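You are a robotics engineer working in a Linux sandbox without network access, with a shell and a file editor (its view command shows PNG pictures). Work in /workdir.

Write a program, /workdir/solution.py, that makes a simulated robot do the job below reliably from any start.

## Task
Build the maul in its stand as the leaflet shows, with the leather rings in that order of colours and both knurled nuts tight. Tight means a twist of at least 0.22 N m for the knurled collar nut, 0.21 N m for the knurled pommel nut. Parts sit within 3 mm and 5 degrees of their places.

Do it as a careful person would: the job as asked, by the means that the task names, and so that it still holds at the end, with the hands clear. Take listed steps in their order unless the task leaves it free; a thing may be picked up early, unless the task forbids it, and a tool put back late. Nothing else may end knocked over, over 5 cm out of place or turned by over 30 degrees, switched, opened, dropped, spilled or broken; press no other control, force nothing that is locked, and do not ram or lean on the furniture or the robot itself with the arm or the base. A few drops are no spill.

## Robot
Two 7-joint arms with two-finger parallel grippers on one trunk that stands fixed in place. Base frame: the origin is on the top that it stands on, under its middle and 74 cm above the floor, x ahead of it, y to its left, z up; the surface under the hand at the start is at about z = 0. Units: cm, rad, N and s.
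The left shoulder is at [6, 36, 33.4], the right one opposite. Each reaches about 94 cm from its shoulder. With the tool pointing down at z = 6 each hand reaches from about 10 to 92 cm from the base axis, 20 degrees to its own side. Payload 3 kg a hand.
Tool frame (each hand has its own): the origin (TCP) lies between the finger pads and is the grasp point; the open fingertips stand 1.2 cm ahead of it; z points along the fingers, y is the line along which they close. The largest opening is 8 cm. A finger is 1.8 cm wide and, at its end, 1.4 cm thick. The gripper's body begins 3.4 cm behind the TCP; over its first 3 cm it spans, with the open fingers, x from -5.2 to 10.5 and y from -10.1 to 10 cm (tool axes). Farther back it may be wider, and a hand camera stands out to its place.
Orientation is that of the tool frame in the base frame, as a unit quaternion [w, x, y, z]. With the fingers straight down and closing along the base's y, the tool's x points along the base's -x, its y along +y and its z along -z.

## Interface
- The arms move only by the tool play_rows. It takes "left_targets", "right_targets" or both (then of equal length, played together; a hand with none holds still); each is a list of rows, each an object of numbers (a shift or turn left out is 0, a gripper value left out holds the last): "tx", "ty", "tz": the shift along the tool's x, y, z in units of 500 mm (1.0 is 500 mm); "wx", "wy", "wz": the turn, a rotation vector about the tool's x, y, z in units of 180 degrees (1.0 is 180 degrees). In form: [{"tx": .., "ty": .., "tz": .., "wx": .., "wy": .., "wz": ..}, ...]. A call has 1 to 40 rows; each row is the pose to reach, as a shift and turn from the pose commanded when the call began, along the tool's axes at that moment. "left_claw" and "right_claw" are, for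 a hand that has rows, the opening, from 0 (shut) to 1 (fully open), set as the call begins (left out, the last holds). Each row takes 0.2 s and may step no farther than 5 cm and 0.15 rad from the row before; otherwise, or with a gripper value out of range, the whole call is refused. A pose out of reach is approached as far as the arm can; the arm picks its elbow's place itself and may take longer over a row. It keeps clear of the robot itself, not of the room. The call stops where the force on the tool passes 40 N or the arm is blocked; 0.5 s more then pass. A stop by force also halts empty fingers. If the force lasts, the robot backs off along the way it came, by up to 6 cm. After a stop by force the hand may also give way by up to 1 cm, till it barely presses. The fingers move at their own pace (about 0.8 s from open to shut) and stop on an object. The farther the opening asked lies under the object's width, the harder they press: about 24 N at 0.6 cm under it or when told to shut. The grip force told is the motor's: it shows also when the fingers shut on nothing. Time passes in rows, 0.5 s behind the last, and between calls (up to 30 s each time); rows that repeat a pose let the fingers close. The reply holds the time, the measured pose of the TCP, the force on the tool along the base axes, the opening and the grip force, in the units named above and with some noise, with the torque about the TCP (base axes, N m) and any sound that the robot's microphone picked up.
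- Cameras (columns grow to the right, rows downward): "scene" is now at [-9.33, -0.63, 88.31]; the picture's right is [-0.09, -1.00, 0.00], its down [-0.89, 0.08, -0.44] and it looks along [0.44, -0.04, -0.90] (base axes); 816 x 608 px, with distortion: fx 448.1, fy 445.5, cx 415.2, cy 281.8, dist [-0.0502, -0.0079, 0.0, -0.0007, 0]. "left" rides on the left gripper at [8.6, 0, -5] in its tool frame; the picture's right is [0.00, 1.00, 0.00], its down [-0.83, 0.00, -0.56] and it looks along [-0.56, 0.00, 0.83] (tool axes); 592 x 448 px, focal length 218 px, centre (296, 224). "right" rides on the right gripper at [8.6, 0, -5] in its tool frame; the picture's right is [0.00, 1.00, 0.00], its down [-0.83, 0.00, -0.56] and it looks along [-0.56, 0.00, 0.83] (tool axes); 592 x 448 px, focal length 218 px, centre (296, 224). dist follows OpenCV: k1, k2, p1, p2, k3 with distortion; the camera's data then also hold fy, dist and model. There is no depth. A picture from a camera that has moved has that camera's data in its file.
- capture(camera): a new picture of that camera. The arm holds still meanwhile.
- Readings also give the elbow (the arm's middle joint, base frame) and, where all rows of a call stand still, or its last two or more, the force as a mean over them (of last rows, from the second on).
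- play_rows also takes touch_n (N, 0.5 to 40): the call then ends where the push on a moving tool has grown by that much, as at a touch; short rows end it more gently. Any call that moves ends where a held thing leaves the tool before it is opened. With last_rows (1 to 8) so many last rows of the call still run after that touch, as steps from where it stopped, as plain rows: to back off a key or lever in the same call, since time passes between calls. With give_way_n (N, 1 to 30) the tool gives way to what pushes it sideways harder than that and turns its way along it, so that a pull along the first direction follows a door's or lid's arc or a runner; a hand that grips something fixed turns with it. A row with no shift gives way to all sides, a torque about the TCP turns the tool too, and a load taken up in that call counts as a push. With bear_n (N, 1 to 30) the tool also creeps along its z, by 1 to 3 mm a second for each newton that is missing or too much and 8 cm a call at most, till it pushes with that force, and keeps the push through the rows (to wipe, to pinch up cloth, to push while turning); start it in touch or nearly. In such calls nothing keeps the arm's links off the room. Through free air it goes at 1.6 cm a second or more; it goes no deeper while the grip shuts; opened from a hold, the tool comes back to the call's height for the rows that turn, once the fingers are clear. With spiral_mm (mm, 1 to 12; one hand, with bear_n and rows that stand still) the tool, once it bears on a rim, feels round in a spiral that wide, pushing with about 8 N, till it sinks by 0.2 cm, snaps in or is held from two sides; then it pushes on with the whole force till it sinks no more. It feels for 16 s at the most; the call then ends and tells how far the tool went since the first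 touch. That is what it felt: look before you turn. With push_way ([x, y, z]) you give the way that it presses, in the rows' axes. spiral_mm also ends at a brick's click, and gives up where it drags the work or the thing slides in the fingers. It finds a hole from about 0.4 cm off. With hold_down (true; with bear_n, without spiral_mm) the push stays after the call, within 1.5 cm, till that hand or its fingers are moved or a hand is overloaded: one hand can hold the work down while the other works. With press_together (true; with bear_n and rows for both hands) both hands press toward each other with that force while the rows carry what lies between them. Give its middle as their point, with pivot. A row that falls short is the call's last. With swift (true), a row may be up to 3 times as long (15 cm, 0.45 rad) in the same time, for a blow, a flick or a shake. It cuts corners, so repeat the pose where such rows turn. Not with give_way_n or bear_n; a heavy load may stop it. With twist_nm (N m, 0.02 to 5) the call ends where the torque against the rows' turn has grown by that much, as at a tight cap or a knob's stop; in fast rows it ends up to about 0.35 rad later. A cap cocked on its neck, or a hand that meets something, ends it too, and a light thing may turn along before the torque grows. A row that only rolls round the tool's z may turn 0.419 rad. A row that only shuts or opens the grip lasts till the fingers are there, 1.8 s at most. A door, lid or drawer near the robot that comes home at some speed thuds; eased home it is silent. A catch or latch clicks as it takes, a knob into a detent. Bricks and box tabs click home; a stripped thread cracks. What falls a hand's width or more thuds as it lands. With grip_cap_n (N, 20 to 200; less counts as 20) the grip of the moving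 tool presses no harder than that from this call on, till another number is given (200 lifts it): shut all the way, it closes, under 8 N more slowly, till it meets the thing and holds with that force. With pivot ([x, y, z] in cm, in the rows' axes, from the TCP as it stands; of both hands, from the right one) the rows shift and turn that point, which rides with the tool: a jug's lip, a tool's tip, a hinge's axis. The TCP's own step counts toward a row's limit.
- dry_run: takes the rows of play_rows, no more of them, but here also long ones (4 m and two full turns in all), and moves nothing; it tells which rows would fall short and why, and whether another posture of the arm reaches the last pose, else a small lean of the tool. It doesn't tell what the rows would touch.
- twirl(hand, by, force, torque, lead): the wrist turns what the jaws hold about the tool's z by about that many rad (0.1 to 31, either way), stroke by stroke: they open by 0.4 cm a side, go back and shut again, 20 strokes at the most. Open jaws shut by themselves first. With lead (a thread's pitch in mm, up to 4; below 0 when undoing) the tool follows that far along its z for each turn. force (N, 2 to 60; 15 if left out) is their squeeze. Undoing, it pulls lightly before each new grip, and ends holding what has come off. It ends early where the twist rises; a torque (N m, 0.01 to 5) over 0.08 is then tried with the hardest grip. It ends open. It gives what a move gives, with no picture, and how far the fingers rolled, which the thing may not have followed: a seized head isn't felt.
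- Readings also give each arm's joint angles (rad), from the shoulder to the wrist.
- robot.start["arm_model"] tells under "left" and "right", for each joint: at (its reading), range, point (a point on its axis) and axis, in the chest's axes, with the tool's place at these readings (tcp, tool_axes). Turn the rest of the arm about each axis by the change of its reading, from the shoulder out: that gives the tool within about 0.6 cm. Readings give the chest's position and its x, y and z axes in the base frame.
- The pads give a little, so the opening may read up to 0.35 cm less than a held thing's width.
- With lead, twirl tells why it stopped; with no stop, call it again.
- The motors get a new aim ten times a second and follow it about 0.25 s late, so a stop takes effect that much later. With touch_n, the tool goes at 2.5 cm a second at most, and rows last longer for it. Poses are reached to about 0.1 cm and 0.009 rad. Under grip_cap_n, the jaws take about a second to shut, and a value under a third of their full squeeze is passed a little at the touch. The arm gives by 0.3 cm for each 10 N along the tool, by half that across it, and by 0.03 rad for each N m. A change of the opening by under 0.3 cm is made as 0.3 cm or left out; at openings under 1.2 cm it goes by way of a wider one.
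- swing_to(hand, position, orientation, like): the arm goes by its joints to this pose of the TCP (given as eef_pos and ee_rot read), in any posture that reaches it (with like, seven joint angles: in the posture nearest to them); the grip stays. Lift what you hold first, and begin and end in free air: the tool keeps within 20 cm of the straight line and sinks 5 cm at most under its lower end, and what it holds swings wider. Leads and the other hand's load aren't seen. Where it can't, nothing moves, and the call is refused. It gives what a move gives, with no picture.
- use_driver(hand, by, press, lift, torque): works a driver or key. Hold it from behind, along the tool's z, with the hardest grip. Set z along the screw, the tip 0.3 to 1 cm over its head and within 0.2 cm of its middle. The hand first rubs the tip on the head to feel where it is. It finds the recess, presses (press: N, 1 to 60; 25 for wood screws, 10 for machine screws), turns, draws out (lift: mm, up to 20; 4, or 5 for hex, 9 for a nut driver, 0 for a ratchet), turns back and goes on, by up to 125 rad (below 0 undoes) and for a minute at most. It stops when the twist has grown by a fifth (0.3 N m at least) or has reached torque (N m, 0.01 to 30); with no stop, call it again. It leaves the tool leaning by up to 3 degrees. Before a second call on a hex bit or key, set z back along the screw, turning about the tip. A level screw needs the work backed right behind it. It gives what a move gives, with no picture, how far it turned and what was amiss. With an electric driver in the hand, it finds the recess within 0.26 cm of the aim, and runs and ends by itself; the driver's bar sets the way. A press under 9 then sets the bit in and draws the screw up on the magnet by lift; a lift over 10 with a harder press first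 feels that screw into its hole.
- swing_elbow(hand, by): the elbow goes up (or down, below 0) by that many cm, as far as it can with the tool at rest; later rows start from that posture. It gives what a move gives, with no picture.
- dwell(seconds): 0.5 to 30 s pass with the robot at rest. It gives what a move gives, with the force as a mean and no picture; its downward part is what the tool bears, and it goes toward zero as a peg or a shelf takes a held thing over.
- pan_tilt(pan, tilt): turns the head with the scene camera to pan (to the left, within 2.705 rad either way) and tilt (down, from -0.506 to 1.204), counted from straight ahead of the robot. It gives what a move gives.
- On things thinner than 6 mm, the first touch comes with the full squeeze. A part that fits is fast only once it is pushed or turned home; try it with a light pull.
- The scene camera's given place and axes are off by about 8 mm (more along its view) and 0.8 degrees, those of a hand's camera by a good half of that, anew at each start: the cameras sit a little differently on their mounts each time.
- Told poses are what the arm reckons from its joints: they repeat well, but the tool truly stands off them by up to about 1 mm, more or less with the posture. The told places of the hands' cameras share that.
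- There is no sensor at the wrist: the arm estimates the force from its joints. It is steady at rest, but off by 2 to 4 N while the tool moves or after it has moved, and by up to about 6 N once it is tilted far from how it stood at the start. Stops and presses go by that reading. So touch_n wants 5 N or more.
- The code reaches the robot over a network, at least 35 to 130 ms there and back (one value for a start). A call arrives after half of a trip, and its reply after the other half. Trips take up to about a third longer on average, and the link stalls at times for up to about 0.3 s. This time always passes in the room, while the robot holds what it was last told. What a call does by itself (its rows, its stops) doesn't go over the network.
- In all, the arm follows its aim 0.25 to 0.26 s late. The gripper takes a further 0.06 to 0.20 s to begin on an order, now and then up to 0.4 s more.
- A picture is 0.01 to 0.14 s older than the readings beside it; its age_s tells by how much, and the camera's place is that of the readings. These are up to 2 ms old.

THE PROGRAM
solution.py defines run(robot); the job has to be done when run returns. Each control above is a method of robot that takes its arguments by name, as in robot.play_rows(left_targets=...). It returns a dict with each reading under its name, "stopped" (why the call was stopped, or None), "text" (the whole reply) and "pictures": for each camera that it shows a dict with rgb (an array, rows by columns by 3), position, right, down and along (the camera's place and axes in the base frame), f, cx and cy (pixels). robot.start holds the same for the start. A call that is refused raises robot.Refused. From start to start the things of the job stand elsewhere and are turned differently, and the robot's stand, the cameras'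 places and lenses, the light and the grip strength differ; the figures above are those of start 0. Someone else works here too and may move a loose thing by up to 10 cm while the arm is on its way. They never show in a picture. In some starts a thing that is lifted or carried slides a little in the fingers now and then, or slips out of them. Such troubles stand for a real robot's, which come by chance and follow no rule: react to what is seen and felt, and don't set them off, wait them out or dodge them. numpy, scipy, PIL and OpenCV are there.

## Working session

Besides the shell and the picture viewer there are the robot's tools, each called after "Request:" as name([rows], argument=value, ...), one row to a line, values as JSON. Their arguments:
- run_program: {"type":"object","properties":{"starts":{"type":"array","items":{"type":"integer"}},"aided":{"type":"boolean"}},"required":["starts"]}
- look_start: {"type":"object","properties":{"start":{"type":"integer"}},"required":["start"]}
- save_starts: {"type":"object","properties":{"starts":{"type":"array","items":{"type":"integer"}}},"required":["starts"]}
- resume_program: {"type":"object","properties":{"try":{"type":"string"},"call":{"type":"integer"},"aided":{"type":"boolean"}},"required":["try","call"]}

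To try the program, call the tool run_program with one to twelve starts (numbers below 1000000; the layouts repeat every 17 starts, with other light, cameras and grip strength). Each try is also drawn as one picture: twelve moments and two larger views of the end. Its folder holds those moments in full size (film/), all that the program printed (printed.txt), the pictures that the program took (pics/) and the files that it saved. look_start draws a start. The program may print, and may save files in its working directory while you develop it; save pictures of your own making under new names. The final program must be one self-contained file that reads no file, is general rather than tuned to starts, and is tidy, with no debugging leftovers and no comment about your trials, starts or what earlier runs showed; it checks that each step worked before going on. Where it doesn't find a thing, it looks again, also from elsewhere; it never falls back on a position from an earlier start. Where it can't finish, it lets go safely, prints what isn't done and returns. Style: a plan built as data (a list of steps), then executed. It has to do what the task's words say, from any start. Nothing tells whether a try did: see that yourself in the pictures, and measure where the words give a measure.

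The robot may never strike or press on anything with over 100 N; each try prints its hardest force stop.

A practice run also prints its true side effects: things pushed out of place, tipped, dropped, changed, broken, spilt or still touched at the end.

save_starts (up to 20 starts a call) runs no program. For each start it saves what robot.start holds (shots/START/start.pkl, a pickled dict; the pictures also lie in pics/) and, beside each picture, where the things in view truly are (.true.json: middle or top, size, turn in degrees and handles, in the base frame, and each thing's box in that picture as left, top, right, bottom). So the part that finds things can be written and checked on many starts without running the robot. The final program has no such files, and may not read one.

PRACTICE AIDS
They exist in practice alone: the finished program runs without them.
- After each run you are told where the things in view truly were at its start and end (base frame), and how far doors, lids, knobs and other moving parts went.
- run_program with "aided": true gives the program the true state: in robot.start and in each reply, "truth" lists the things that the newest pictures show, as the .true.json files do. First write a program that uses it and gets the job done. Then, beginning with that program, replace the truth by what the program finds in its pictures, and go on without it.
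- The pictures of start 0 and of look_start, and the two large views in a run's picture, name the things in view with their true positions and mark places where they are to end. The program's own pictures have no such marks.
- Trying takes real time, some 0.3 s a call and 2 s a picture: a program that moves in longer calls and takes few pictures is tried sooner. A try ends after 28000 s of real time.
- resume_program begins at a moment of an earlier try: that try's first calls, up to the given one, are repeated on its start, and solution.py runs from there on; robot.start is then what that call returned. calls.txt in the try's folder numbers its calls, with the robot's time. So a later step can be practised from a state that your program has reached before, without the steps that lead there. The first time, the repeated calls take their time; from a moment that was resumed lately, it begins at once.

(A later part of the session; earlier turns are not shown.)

Request:
run_program(starts=[206,208,209,210,212,213,214,215,216,217,218,220], aided=false)

```text
start 206: the program ran to its end; ended at 1270 s after 706 calls; force stops 0; side effects: none; picture: runs/057_start206/film.png
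truly, at the start (base frame, cm): maul core middle [26.7, 39.9, 10.2], turned -15.0 degrees; wide brass washer middle [25.5, -0.1, 0.4], turned -118.0 degrees; nylon head middle [30.5, 21.6, 3.0], turned -114.0 degrees; black leather ring middle [40.4, 25.9, 0.5], turned 13.0 degrees; cream leather ring middle [29.1, -17.4, 0.5], turned -88.0 degrees; brown leather ring middle [12.0, -13.7, 0.5], turned 45.0 degrees; brown leather ring middle [17.6, -3.2, 0.5], turned -153.0 degrees; red leather ring middle [40.4, 0.4, 0.5], turned 32.0 degrees; brown leather ring middle [43.1, -15.3, 0.5], turned 157.0 degrees; brown leather ring middle [39.5, 13.1, 0.5], turned -128.0 degrees; cream leather ring middle [22.4, 7.1, 0.5], turned 166.0 degrees; black leather ring middle [29.1, -29.6, 0.5], turned 63.0 degrees; butt plate middle [34.1, 42.2, 0.4], turned -151.0 degrees; knurled collar nut middle [16.3, 23.3, 0.8], turned 23.0 degrees; knurled pommel nut middle [20.7, 16.3, 1.1], turned 161.0 degrees; maul leaflet middle [54.5, 11.5, 13.3], turned -89.0 degrees
truly, at the end (base frame, cm): wide brass washer middle [31.0, 9.5, 2.6], turned -104.0 degrees; nylon head middle [31.1, 9.5, 6.0], turned -39.0 degrees; black leather ring middle [31.0, 9.5, 11.1], turned 106.0 degrees; cream leather ring middle [31.0, 9.5, 12.1], turned -26.0 degrees; brown leather ring middle [31.0, 9.5, 13.1], turned 78.0 degrees; brown leather ring middle [31.0, 9.5, 16.1], turned -121.0 degrees; red leather ring middle [31.0, 9.5, 15.1], turned 126.0 degrees; brown leather ring middle [31.0, 9.5, 14.1], turned 169.0 degrees; brown leather ring middle [31.0, 9.5, 17.1], turned 161.0 degrees; cream leather ring middle [31.0, 9.5, 18.1], turned -87.0 degrees; black leather ring middle [31.0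, 9.5, 19.1], turned 95.0 degrees; butt plate middle [31.0, 9.5, 20.0], turned -58.0 degrees; knurled collar nut middle [31.0, 9.5, 9.8], turned 12.0 degrees; knurled pommel nut middle [31.0, 9.5, 21.5], turned -122.0 degrees
#153 the nylon head is not where it was seen; trying again
#705 The maul is built.
cpu 42 calls 706

start 208: the program ran to its end; ended at 1263 s after 702 calls; force stops 0; side effects: none; picture: runs/057_start208/film.png
truly, at the start (base frame, cm): maul core middle [37.3, 19.5, 10.2], turned -43.0 degrees; wide brass washer middle [27.7, -14.3, 0.4], turned -155.0 degrees; nylon head middle [24.0, 28.8, 3.0], turned -92.0 degrees; black leather ring middle [42.9, 0.8, 0.5], turned 95.0 degrees; cream leather ring middle [17.6, -16.7, 0.5], turned -14.0 degrees; brown leather ring middle [36.1, -10.3, 0.5], turned -82.0 degrees; brown leather ring middle [37.0, -3.5, 0.5], turned 8.0 degrees; red leather ring middle [24.6, 0.2, 0.5], turned -109.0 degrees; brown leather ring middle [34.6, -20.5, 0.5], turned 169.0 degrees; brown leather ring middle [36.3, -33.2, 0.5], turned -179.0 degrees; cream leather ring middle [45.0, -9.0, 0.5], turned 24.0 degrees; black leather ring middle [40.3, -27.8, 0.5], turned 176.0 degrees; butt plate middle [45.5, 29.2, 0.4], turned 20.0 degrees; knurled collar nut middle [23.3, 13.5, 0.8], turned -74.0 degrees; knurled pommel nut middle [39.4, 30.4, 1.1], turned -118.0 degrees; maul leaflet middle [59.0, -5.0, 13.3], turned -89.0 degrees
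truly, at the end (base frame, cm): maul core middle [36.0, 4.5, 11.4], turned -30.0 degrees; nylon head middle [36.0, 4.4, 6.0], turned -137.0 degrees; black leather ring middle [36.0, 4.5, 11.1], turned 14.0 degrees; cream leather ring middle [36.0, 4.5, 12.1], turned 47.0 degrees; brown leather ring middle [36.0, 4.5, 17.1], turned -54.0 degrees; brown leather ring middle [36.0, 4.5, 13.1], turned 102.0 degrees; red leather ring middle [36.0, 4.5, 15.1], turned 165.0 degrees; brown leather ring middle [36.0, 4.5, 14.1], turned -145.0 degrees; brown leather ring middle [36.0, 4.5, 16.1], turned 149.0 degrees; cream leather ring middle [36.0, 4.5, 18.1], turned -75.0 degrees; black leather ring middle [36.0, 4.5, 19.1], turned 115.0 degrees; butt plate middle [36.0, 4.5, 19.9], turned -41.0 degrees; knurled collar nut middle [36.0, 4.5, 9.8], turned -15.0 degrees; knurled pommel nut middle [36.0, 4.5, 21.4], turned -143.0 degrees
#473 the left arm was stopped on its way; trying again
#637 the pommel nut has slipped out of the fingers; trying again
#701 The maul is built.
cpu 43 calls 702

start 209: the program ran to its end; ended at 1203 s after 643 calls; force stops 0; side effects: none; picture: runs/057_start209/film.png
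truly, at the start (base frame, cm): maul core middle [32.1, 26.7, 10.2], turned -22.0 degrees; wide brass washer middle [41.1, 31.3, 0.4], turned 178.0 degrees; nylon head middle [36.9, 16.3, 3.0], turned -54.0 degrees; black leather ring middle [25.7, -32.3, 0.5], turned -27.0 degrees; cream leather ring middle [23.1, 0.3, 0.5], turned -66.0 degrees; brown leather ring middle [28.5, -23.4, 0.5], turned -74.0 degrees; brown leather ring middle [39.7, -19.5, 0.5], turned 178.0 degrees; red leather ring middle [47.4, -31.0, 0.5], turned 44.0 degrees; brown leather ring middle [15.2, -8.0, 0.5], turned 152.0 degrees; brown leather ring middle [29.2, 17.6, 0.5], turned -50.0 degrees; cream leather ring middle [38.7, -12.4, 0.5], turned -123.0 degrees; black leather ring middle [45.4, -1.0, 0.5], turned -141.0 degrees; butt plate middle [26.6, -10.2, 0.4], turned -128.0 degrees; knurled collar nut middle [38.9, 23.9, 0.8], turned 103.0 degrees; knurled pommel nut middle [43.0, 6.3, 1.1], turned -91.0 degrees; maul leaflet middle [61.2, 1.0, 13.3], turned -88.0 degrees
truly, at the end (base frame, cm): maul core middle [36.0, 4.5, 11.4], turned -30.0 degrees; nylon head middle [36.1, 4.5, 6.0], turned -68.0 degrees; black leather ring middle [36.0, 4.6, 11.1], turned 47.0 degrees; cream leather ring middle [36.0, 4.6, 12.1], turned -48.0 degrees; brown leather ring middle [36.0, 4.6, 16.1], turned -45.0 degrees; brown leather ring middle [36.0, 4.5, 14.1], turned 180.0 degrees; red leather ring middle [36.0, 4.6, 15.1], turned 32.0 degrees; brown leather ring middle [36.0, 4.5, 13.1], turned 138.0 degrees; brown leather ring middle [36.0, 4.5, 17.1], turned -48.0 degrees; cream leather ring middle [36.0, 4.5, 18.1], turned -97.0 degrees; black leather ring middle [36.0, 4.5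, 19.1], turned -67.0 degrees; butt plate middle [36.0, 4.5, 20.0], turned -128.0 degrees; knurled collar nut middle [36.0, 4.5, 9.8], turned 134.0 degrees; knurled pommel nut middle [36.0, 4.5, 21.5], turned -24.0 degrees
#642 The maul is built.
cpu 37 calls 643

start 210: the program ran to its end; ended at 1146 s after 631 calls; force stops 0; side effects: none; picture: runs/057_start210/film.png
truly, at the start (base frame, cm): maul core middle [23.0, 22.8, 10.2], turned -40.0 degrees; wide brass washer middle [45.6, 26.1, 0.4], turned 154.0 degrees; nylon head middle [32.8, 20.1, 3.0], turned 11.0 degrees; black leather ring middle [35.2, -18.9, 0.5], turned 141.0 degrees; cream leather ring middle [57.5, -22.1, 0.5], turned -121.0 degrees; brown leather ring middle [46.4, 3.8, 0.5], turned -151.0 degrees; brown leather ring middle [26.3, 7.0, 0.5], turned 178.0 degrees; red leather ring middle [40.1, 14.4, 0.5], turned -32.0 degrees; brown leather ring middle [18.0, 8.1, 0.5], turned -177.0 degrees; brown leather ring middle [27.6, -5.9, 0.5], turned 92.0 degrees; cream leather ring middle [27.7, 1.0, 0.5], turned 81.0 degrees; black leather ring middle [40.3, -9.7, 0.5], turned -67.0 degrees; butt plate middle [46.7, 13.9, 0.4], turned -46.0 degrees; knurled collar nut middle [24.9, -15.6, 0.8], turned -125.0 degrees; knurled pommel nut middle [22.0, 15.5, 1.1], turned 79.0 degrees; maul leaflet middle [61.5, 5.7, 13.3], turned -91.0 degrees
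truly, at the end (base frame, cm): maul core middle [36.0, 4.5, 11.4], turned -30.0 degrees; nylon head middle [36.0, 4.5, 6.0], turned 25.0 degrees; black leather ring middle [36.0, 4.5, 19.1], turned 172.0 degrees; cream leather ring middle [36.0, 4.5, 18.1], turned -75.0 degrees; brown leather ring middle [36.0, 4.5, 13.1], turned -90.0 degrees; brown leather ring middle [36.0, 4.5, 16.1], turned -104.0 degrees; red leather ring middle [36.0, 4.5, 15.1], turned -62.0 degrees; brown leather ring middle [36.0, 4.5, 17.1], turned -146.0 degrees; brown leather ring middle [36.0, 4.5, 14.1], turned 98.0 degrees; cream leather ring middle [36.0, 4.5, 12.1], turned 11.0 degrees; black leather ring middle [36.0, 4.5, 11.1], turned -49.0 degrees; butt plate middle [36.0, 4.5, 20.0], turned -135.0 degrees; knurled collar nut middle [36.0, 4.5, 9.8], turned -121.0 degrees; knurled pommel nut middle [36.0, 4.5, 21.5], turned 138.0 degrees
#630 The maul is built.
cpu 33 calls 631

start 212: the program ran to its end; ended at 799 s after 399 calls; force stops 0; side effects: maul head on the floor; picture: runs/057_start212/film.png
truly, at the start (base frame, cm): maul core middle [45.2, 13.8, 10.2], turned 28.0 degrees; wide brass washer middle [19.1, 2.8, 0.4], turned 34.0 degrees; nylon head middle [35.4, 44.3, 3.0], turned 147.0 degrees; black leather ring middle [43.5, 3.7, 0.5], turned -161.0 degrees; cream leather ring middle [27.0, 11.3, 0.5], turned -168.0 degrees; brown leather ring middle [32.6, -15.4, 0.5], turned -39.0 degrees; brown leather ring middle [30.2, 4.5, 0.5], turned 15.0 degrees; red leather ring middle [30.8, -27.0, 0.5], turned 12.0 degrees; brown leather ring middle [28.8, -8.6, 0.5], turned 136.0 degrees; brown leather ring middle [53.9, -25.1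, 0.5], turned 58.0 degrees; cream leather ring middle [41.7, -16.4, 0.5], turned -81.0 degrees; black leather ring middle [40.5, -6.9, 0.5], turned -122.0 degrees; butt plate middle [19.6, 23.4, 0.4], turned 149.0 degrees; knurled collar nut middle [42.9, 21.7, 0.8], turned 12.0 degrees; knurled pommel nut middle [16.0, 12.2, 1.1], turned -154.0 degrees; maul leaflet middle [60.4, 9.8, 13.3], turned -89.0 degrees
truly, at the end (base frame, cm): maul core middle [36.0, 9.5, 11.4], turned -150.0 degrees; wide brass washer middle [36.0, 9.5, 2.6], turned -3.0 degrees; nylon head middle [-3.0, 92.5, -71.4], turned -129.0 degrees; black leather ring middle [43.5, 3.7, 0.5], turned -161.0 degrees; cream leather ring middle [27.0, 11.3, 0.5], turned -168.0 degrees; brown leather ring middle [32.6, -15.4, 0.5], turned -39.0 degrees; brown leather ring middle [30.2, 4.5, 0.5], turned 15.0 degrees; red leather ring middle [30.8, -27.0, 0.5], turned 12.0 degrees; brown leather ring middle [28.8, -8.6, 0.5], turned 136.0 degrees; brown leather ring middle [53.9, -25.1, 0.5], turned 58.0 degrees; cream leather ring middle [41.7, -16.4, 0.5], turned -81.0 degrees; black leather ring middle [40.5, -6.9, 0.5], turned -122.0 degrees; butt plate middle [19.6, 23.4, 0.4], turned 149.0 degrees; knurled collar nut middle [42.9, 21.7, 0.8], turned 12.0 degrees; knurled pommel nut middle [16.0, 12.2, 1.1], turned -154.0 degrees
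#111 the brass washer has slipped out of the fingers; trying again
#162 the nylon head has slipped out of the fingers; trying again
#188 no hand can get at the nylon head; trying again
#188 no hand can get at the nylon head; trying again
#213 no hand can get at the nylon head; trying again
#213 no hand can get at the nylon head; trying again
#247 no hand can get at the nylon head; trying again
#282 no nylon head is to be seen; trying again
#315 no hand can get at the nylon head; trying again
#315 no hand can get at the nylon head; trying again
#339 no hand can get at the nylon head; trying again
#363 no hand can get at the nylon head; trying again
#395 no hand can get at the nylon head; trying again
#398 Not done: thread (nylon head), thread (collar nut), tighten from the side (collar nut), thread (black leather ring), thread (cream leather ring), thread (brown leather ring), thread (brown leather ring), thread (red leather ring), thread (brown leather ring), thread (brown leather ring), thread (cream leather ring), thread (black leather ring), thread (butt plate), thread (pommel nut), tighten from above (pommel nut)
cpu 105 calls 399

start 213: the program ran to its end; ended at 1176 s after 658 calls; force stops 0; side effects: none; picture: runs/057_start213/film.png
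truly, at the start (base frame, cm): maul core middle [34.9, 22.8, 10.2], turned 114.0 degrees; wide brass washer middle [17.7, 24.8, 0.4], turned -93.0 degrees; nylon head middle [22.5, 38.4, 3.0], turned -94.0 degrees; black leather ring middle [30.2, 15.8, 0.5], turned 97.0 degrees; cream leather ring middle [13.5, -13.6, 0.5], turned 42.0 degrees; brown leather ring middle [20.3, -15.7, 0.5], turned -29.0 degrees; brown leather ring middle [26.3, -23.5, 0.5], turned 67.0 degrees; red leather ring middle [14.2, 8.8, 0.5], turned 50.0 degrees; brown leather ring middle [-1.1, -16.6, 0.5], turned 7.0 degrees; brown leather ring middle [36.0, -12.6, 0.5], turned 82.0 degrees; cream leather ring middle [17.2, 0.8, 0.5], turned 111.0 degrees; black leather ring middle [28.6, -6.8, 0.5], turned -80.0 degrees; butt plate middle [39.5, 32.3, 0.4], turned 141.0 degrees; knurled collar nut middle [26.3, 25.2, 0.8], turned -86.0 degrees; knurled pommel nut middle [24.3, 20.0, 1.1], turned 78.0 degrees; maul leaflet middle [50.4, 4.5, 13.3], turned -90.0 degrees
truly, at the end (base frame, cm): maul core middle [26.0, 4.5, 11.4], turned 91.0 degrees; nylon head middle [26.1, 4.4, 6.0], turned -20.0 degrees; black leather ring middle [26.0, 4.5, 11.1], turned 161.0 degrees; cream leather ring middle [26.0, 4.5, 18.1], turned 43.0 degrees; brown leather ring middle [26.0, 4.5, 16.1], turned -27.0 degrees; brown leather ring middle [26.0, 4.5, 14.1], turned 56.0 degrees; red leather ring middle [26.0, 4.5, 15.1], turned 9.0 degrees; brown leather ring middle [26.0, 4.5, 13.1], turned -137.0 degrees; brown leather ring middle [26.0, 4.5, 17.1], turned -7.0 degrees; cream leather ring middle [26.0, 4.5, 12.1], turned 101.0 degrees; black leather ring middle [26.0, 4.5, 19.1], turned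 -79.0 degrees; butt plate middle [26.1, 4.5, 20.0], turned 156.0 degrees; knurled collar nut middle [26.0, 4.5, 9.8], turned -81.0 degrees; knurled pommel nut middle [26.0, 4.5, 21.5], turned 97.0 degrees
#657 The maul is built.
cpu 44 calls 658

start 214: the program ran to its end; ended at 1277 s after 694 calls; force stops 0; side effects: none; picture: runs/057_start214/film.png
truly, at the start (base frame, cm): maul core middle [43.9, 28.8, 10.2], turned 56.0 degrees; wide brass washer middle [34.9, -13.8, 0.4], turned -29.0 degrees; nylon head middle [13.8, 25.7, 3.0], turned -164.0 degrees; black leather ring middle [11.7, -7.1, 0.5], turned 30.0 degrees; cream leather ring middle [34.2, 12.7, 0.5], turned -151.0 degrees; brown leather ring middle [22.9, -1.0, 0.5], turned -46.0 degrees; brown leather ring middle [45.2, 2.1, 0.5], turned -146.0 degrees; red leather ring middle [46.8, -32.2, 0.5], turned 86.0 degrees; brown leather ring middle [38.8, -20.7, 0.5], turned -13.0 degrees; brown leather ring middle [25.5, -30.2, 0.5], turned -27.0 degrees; cream leather ring middle [32.8, -34.9, 0.5], turned -156.0 degrees; black leather ring middle [38.2, -6.3, 0.5], turned 139.0 degrees; butt plate middle [19.2, 15.3, 0.4], turned -31.0 degrees; knurled collar nut middle [33.9, 18.9, 0.8], turned -15.0 degrees; knurled pommel nut middle [27.1, 8.4, 1.1], turned -103.0 degrees; maul leaflet middle [60.6, -1.0, 13.3], turned -93.0 degrees
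truly, at the end (base frame, cm): maul core middle [36.0, 4.5, 11.4], turned 151.0 degrees; nylon head middle [36.0, 4.5, 6.0], turned -151.0 degrees; black leather ring middle [36.0, 4.5, 19.1], turned 62.0 degrees; cream leather ring middle [35.9, 4.5, 12.1], turned 121.0 degrees; brown leather ring middle [36.0, 4.5, 14.1], turned -146.0 degrees; brown leather ring middle [36.0, 4.5, 17.1], turned -176.0 degrees; red leather ring middle [36.0, 4.5, 15.1], turned 81.0 degrees; brown leather ring middle [36.0, 4.5, 16.1], turned -47.0 degrees; brown leather ring middle [36.0, 4.5, 13.1], turned -24.0 degrees; cream leather ring middle [36.0, 4.5, 18.1], turned -138.0 degrees; black leather ring middle [36.0, 4.5, 11.1], turned 143.0 degrees; butt plate middle [36.0, 4.5, 19.9], turned 77.0 degrees; knurled collar nut middle [36.0, 4.5, 9.8], turned -13.0 degrees; knurled pommel nut middle [36.0, 4.5, 21.4], turned -48.0 degrees
#693 The maul is built.
cpu 49 calls 694

start 215: the program ran to its end; ended at 1317 s after 727 calls; force stops 1, the hardest at 40 N; side effects: none; picture: runs/057_start215/film.png
truly, at the start (base frame, cm): maul core middle [30.7, 21.3, 10.2], turned -36.0 degrees; wide brass washer middle [44.7, 37.9, 0.4], turned 90.0 degrees; nylon head middle [45.1, 24.7, 3.0], turned 16.0 degrees; black leather ring middle [27.4, -8.9, 0.5], turned -93.0 degrees; cream leather ring middle [17.7, 27.6, 0.5], turned -14.0 degrees; brown leather ring middle [36.8, -15.9, 0.5], turned 160.0 degrees; brown leather ring middle [13.2, -5.0, 0.5], turned -31.0 degrees; red leather ring middle [24.6, 9.8, 0.5], turned 42.0 degrees; brown leather ring middle [36.7, 18.9, 0.5], turned -90.0 degrees; brown leather ring middle [15.6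, -19.8, 0.5], turned 10.0 degrees; cream leather ring middle [33.1, -3.1, 0.5], turned -14.0 degrees; black leather ring middle [43.7, -7.9, 0.5], turned -6.0 degrees; butt plate middle [38.0, 36.9, 0.4], turned -33.0 degrees; knurled collar nut middle [44.3, 13.6, 0.8], turned 31.0 degrees; knurled pommel nut middle [21.2, -4.0, 1.1], turned -138.0 degrees; maul leaflet middle [60.5, 16.2, 13.3], turned -90.0 degrees
truly, at the end (base frame, cm): nylon head middle [36.0, 9.4, 6.0], turned 121.0 degrees; black leather ring middle [36.0, 9.5, 19.1], turned -62.0 degrees; cream leather ring middle [36.0, 9.5, 12.1], turned -88.0 degrees; brown leather ring middle [35.9, 9.5, 17.1], turned 175.0 degrees; brown leather ring middle [35.9, 9.5, 13.1], turned 30.0 degrees; red leather ring middle [35.9, 9.5, 15.1], turned 147.0 degrees; brown leather ring middle [35.9, 9.5, 16.1], turned 43.0 degrees; brown leather ring middle [35.9, 9.5, 14.1], turned 76.0 degrees; cream leather ring middle [35.9, 9.5, 18.1], turned 16.0 degrees; black leather ring middle [36.0, 9.5, 11.1], turned 38.0 degrees; butt plate middle [36.0, 9.5, 19.9], turned 47.0 degrees; knurled collar nut middle [36.0, 9.5, 9.8], turned -60.0 degrees; knurled pommel nut middle [36.0, 9.5, 21.4], turned -99.0 degrees
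#725 The maul is built.
cpu 46 calls 726

start 216: the program ran to its end; ended at 1247 s after 678 calls; force stops 0; side effects: none; picture: runs/057_start216/film.png
truly, at the start (base frame, cm): maul core middle [34.5, 27.0, 10.2], turned -167.0 degrees; wide brass washer middle [27.3, 11.7, 0.4], turned -77.0 degrees; nylon head middle [39.2, 45.7, 3.0], turned -146.0 degrees; black leather ring middle [22.3, 24.4, 0.5], turned -170.0 degrees; cream leather ring middle [17.6, 7.7, 0.5], turned -69.0 degrees; brown leather ring middle [44.8, 13.7, 0.5], turned -34.0 degrees; brown leather ring middle [42.1, -22.7, 0.5], turned 68.0 degrees; red leather ring middle [35.6, -18.3, 0.5], turned 147.0 degrees; brown leather ring middle [44.0, 25.5, 0.5], turned -79.0 degrees; brown leather ring middle [34.8, 3.3, 0.5], turned -111.0 degrees; cream leather ring middle [22.9, -10.9, 0.5], turned 32.0 degrees; black leather ring middle [38.6, -6.4, 0.5], turned 171.0 degrees; butt plate middle [28.5, 4.0, 0.4], turned 137.0 degrees; knurled collar nut middle [28.3, 19.1, 0.8], turned 168.0 degrees; maul leaflet middle [58.8, 18.1, 13.3], turned -90.0 degrees; letter m type middle [43.0, -39.5, 1.3], turned -90.0 degrees
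truly, at the end (base frame, cm): nylon head middle [36.0, 14.5, 6.0], turned -7.0 degrees; black leather ring middle [36.0, 14.5, 19.1], turned 163.0 degrees; cream leather ring middle [36.0, 14.5, 18.1], turned -82.0 degrees; brown leather ring middle [36.0, 14.5, 17.1], turned 28.0 degrees; brown leather ring middle [36.0, 14.5, 13.1], turned 69.0 degrees; red leather ring middle [36.0, 14.5, 15.1], turned 170.0 degrees; brown leather ring middle [36.0, 14.5, 14.1], turned -161.0 degrees; brown leather ring middle [36.0, 14.5, 16.1], turned -137.0 degrees; cream leather ring middle [36.0, 14.5, 12.1], turned 94.0 degrees; black leather ring middle [36.0, 14.5, 11.1], turned -128.0 degrees; butt plate middle [36.0, 14.5, 19.9], turned 139.0 degrees; knurled collar nut middle [36.0, 14.5, 9.8], turned -118.0 degrees; knurled pommel nut middle [36.0, 14.5, 21.4], turned -36.0 degrees
#549 the pommel nut is not where it was seen; trying again
#585 no pommel nut is to be seen; trying again
#597 the pommel nut is not where it was seen; trying again
#677 The maul is built.
cpu 44 calls 678

start 217: the program ran to its end; ended at 1152 s after 606 calls; force stops 0; side effects: none; picture: runs/057_start217/film.png
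truly, at the start (base frame, cm): maul core middle [37.0, 26.2, 10.2], turned 7.0 degrees; wide brass washer middle [44.9, 21.1, 0.4], turned -127.0 degrees; nylon head middle [30.8, 37.4, 3.0], turned 87.0 degrees; black leather ring middle [30.5, -11.7, 0.5], turned 30.0 degrees; cream leather ring middle [20.7, 11.0, 0.5], turned 89.0 degrees; brown leather ring middle [40.1, -14.4, 0.5], turned -7.0 degrees; brown leather ring middle [36.0, -21.1, 0.5], turned -59.0 degrees; red leather ring middle [36.5, 15.0, 0.5], turned -42.0 degrees; brown leather ring middle [16.7, -4.2, 0.5], turned -60.0 degrees; brown leather ring middle [55.2, -26.7, 0.5], turned 163.0 degrees; cream leather ring middle [44.8, -5.9, 0.5], turned 107.0 degrees; black leather ring middle [24.4, -11.9, 0.5], turned -55.0 degrees; butt plate middle [27.1, 5.6, 0.4], turned 13.0 degrees; knurled collar nut middle [14.2, 7.4, 0.8], turned -67.0 degrees; knurled pommel nut middle [47.9, 10.3, 1.1], turned -163.0 degrees; maul leaflet middle [61.2, 2.8, 13.3], turned -90.0 degrees
truly, at the end (base frame, cm): nylon head middle [36.0, 4.5, 6.0], turned 90.0 degrees; black leather ring middle [36.0, 4.5, 11.1], turned 75.0 degrees; cream leather ring middle [36.0, 4.5, 18.1], turned -166.0 degrees; brown leather ring middle [36.0, 4.5, 17.1], turned 37.0 degrees; brown leather ring middle [36.0, 4.6, 14.1], turned -47.0 degrees; red leather ring middle [36.0, 4.5, 15.1], turned -55.0 degrees; brown leather ring middle [36.0, 4.5, 13.1], turned -57.0 degrees; brown leather ring middle [36.0, 4.6, 16.1], turned 179.0 degrees; cream leather ring middle [36.0, 4.5, 12.1], turned -165.0 degrees; black leather ring middle [36.0, 4.5, 19.1], turned -56.0 degrees; butt plate middle [36.0, 4.5, 19.9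], turned 72.0 degrees; knurled collar nut middle [36.0, 4.5, 9.8], turned -115.0 degrees; knurled pommel nut middle [36.0, 4.5, 21.4], turned 80.0 degrees
#365 the brown leather ring is not where it was seen; trying again
#605 The maul is built.
cpu 34 calls 606

start 218: the program ran to its end; ended at 1262 s after 710 calls; force stops 0; side effects: none; picture: runs/057_start218/film.png
truly, at the start (base frame, cm): maul core middle [23.8, 37.4, 10.2], turned 92.0 degrees; wide brass washer middle [40.2, -9.0, 0.4], turned -29.0 degrees; nylon head middle [25.2, 24.7, 3.0], turned -99.0 degrees; black leather ring middle [50.6, -19.0, 0.5], turned 123.0 degrees; cream leather ring middle [13.0, 15.6, 0.5], turned 136.0 degrees; brown leather ring middle [27.2, -12.5, 0.5], turned 123.0 degrees; brown leather ring middle [20.3, -4.1, 0.5], turned 14.0 degrees; red leather ring middle [9.3, 2.2, 0.5], turned -147.0 degrees; brown leather ring middle [20.6, 12.8, 0.5], turned -115.0 degrees; brown leather ring middle [35.6, -2.2, 0.5], turned -164.0 degrees; cream leather ring middle [35.1, -19.0, 0.5], turned 80.0 degrees; black leather ring middle [16.2, -14.2, 0.5], turned 106.0 degrees; butt plate middle [35.8, 37.5, 0.4], turned -129.0 degrees; knurled collar nut middle [36.9, 29.5, 0.8], turned 134.0 degrees; knurled pommel nut middle [37.7, 3.3, 1.1], turned -87.0 degrees; maul leaflet middle [55.5, 7.0, 13.3], turned -88.0 degrees
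truly, at the end (base frame, cm): maul core middle [31.0, 9.5, 11.4], turned 30.0 degrees; nylon head middle [31.0, 9.5, 6.0], turned -116.0 degrees; black leather ring middle [31.0, 9.5, 19.1], turned 107.0 degrees; cream leather ring middle [30.9, 9.5, 12.1], turned 132.0 degrees; brown leather ring middle [31.0, 9.5, 14.1], turned 49.0 degrees; brown leather ring middle [31.0, 9.5, 17.1], turned 61.0 degrees; red leather ring middle [31.0, 9.5, 15.1], turned 151.0 degrees; brown leather ring middle [31.0, 9.5, 16.1], turned -24.0 degrees; brown leather ring middle [31.0, 9.5, 13.1], turned -151.0 degrees; cream leather ring middle [31.0, 9.5, 18.1], turned -11.0 degrees; black leather ring middle [31.0, 9.5, 11.1], turned -173.0 degrees; butt plate middle [31.0, 9.5, 20.0], turned -84.0 degrees; knurled collar nut middle [31.0, 9.5, 9.8], turned 92.0 degrees; knurled pommel nut middle [31.0, 9.5, 21.5], turned -8.0 degrees
#372 the cream leather ring is not where it was seen; trying again
#709 The maul is built.
cpu 50 calls 710

start 220: the program ran to its end; ended at 1364 s after 820 calls; force stops 0; side effects: none; picture: runs/057_start220/film.png
truly, at the start (base frame, cm): maul core middle [25.0, 52.8, 10.2], turned -45.0 degrees; wide brass washer middle [35.3, 70.4, 0.4], turned 66.0 degrees; black leather ring middle [39.4, 23.4, 0.5], turned 54.0 degrees; cream leather ring middle [37.9, 6.4, 0.5], turned 169.0 degrees; brown leather ring middle [27.2, 39.6, 0.5], turned -50.0 degrees; brown leather ring middle [41.9, 17.0, 0.5], turned -24.0 degrees; brown leather ring middle [41.7, 50.8, 0.5], turned -127.0 degrees; brown leather ring middle [30.5, 28.3, 0.5], turned -105.0 degrees; cream leather ring middle [57.6, 14.8, 0.5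], turned -126.0 degrees; black leather ring middle [13.6, 19.4, 0.5], turned 3.0 degrees; butt plate middle [38.5, 60.5, 0.4], turned 2.0 degrees; knurled collar nut middle [39.4, 32.7, 0.8], turned -146.0 degrees; knurled pommel nut middle [42.8, 70.7, 1.1], turned 150.0 degrees; maul leaflet middle [56.9, 45.5, 13.3], turned -85.0 degrees; letter m type middle [43.0, -9.5, 1.3], turned -90.0 degrees; blank spacer middle [35.0, -3.5, 1.1], turned -90.0 degrees
truly, at the end (base frame, cm): nylon head middle [35.9, 44.5, 6.0], turned -59.0 degrees; black leather ring middle [35.9, 44.6, 19.1], turned -50.0 degrees; cream leather ring middle [35.9, 44.6, 18.1], turned 129.0 degrees; brown leather ring middle [36.0, 44.6, 17.1], turned -33.0 degrees; brown leather ring middle [35.9, 44.6, 16.1], turned -134.0 degrees; red leather ring middle [35.9, 44.6, 15.1], turned -91.0 degrees; brown leather ring middle [36.0, 44.5, 13.1], turned 24.0 degrees; brown leather ring middle [35.9, 44.6, 14.1], turned -43.0 degrees; cream leather ring middle [36.0, 44.6, 12.1], turned -73.0 degrees; black leather ring middle [36.0, 44.5, 11.1], turned 129.0 degrees; butt plate middle [35.9, 44.6, 19.9], turned -102.0 degrees; knurled collar nut middle [36.0, 44.5, 9.8], turned 114.0 degrees; knurled pommel nut middle [36.0, 44.5, 21.4], turned -21.0 degrees; name stamp leaflet middle [60.4, -29.5, 13.3], turned -90.0 degrees
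#474 the black leather ring has slipped out of the fingers; trying again
#814 The maul is built.
cpu 56 calls 815
```

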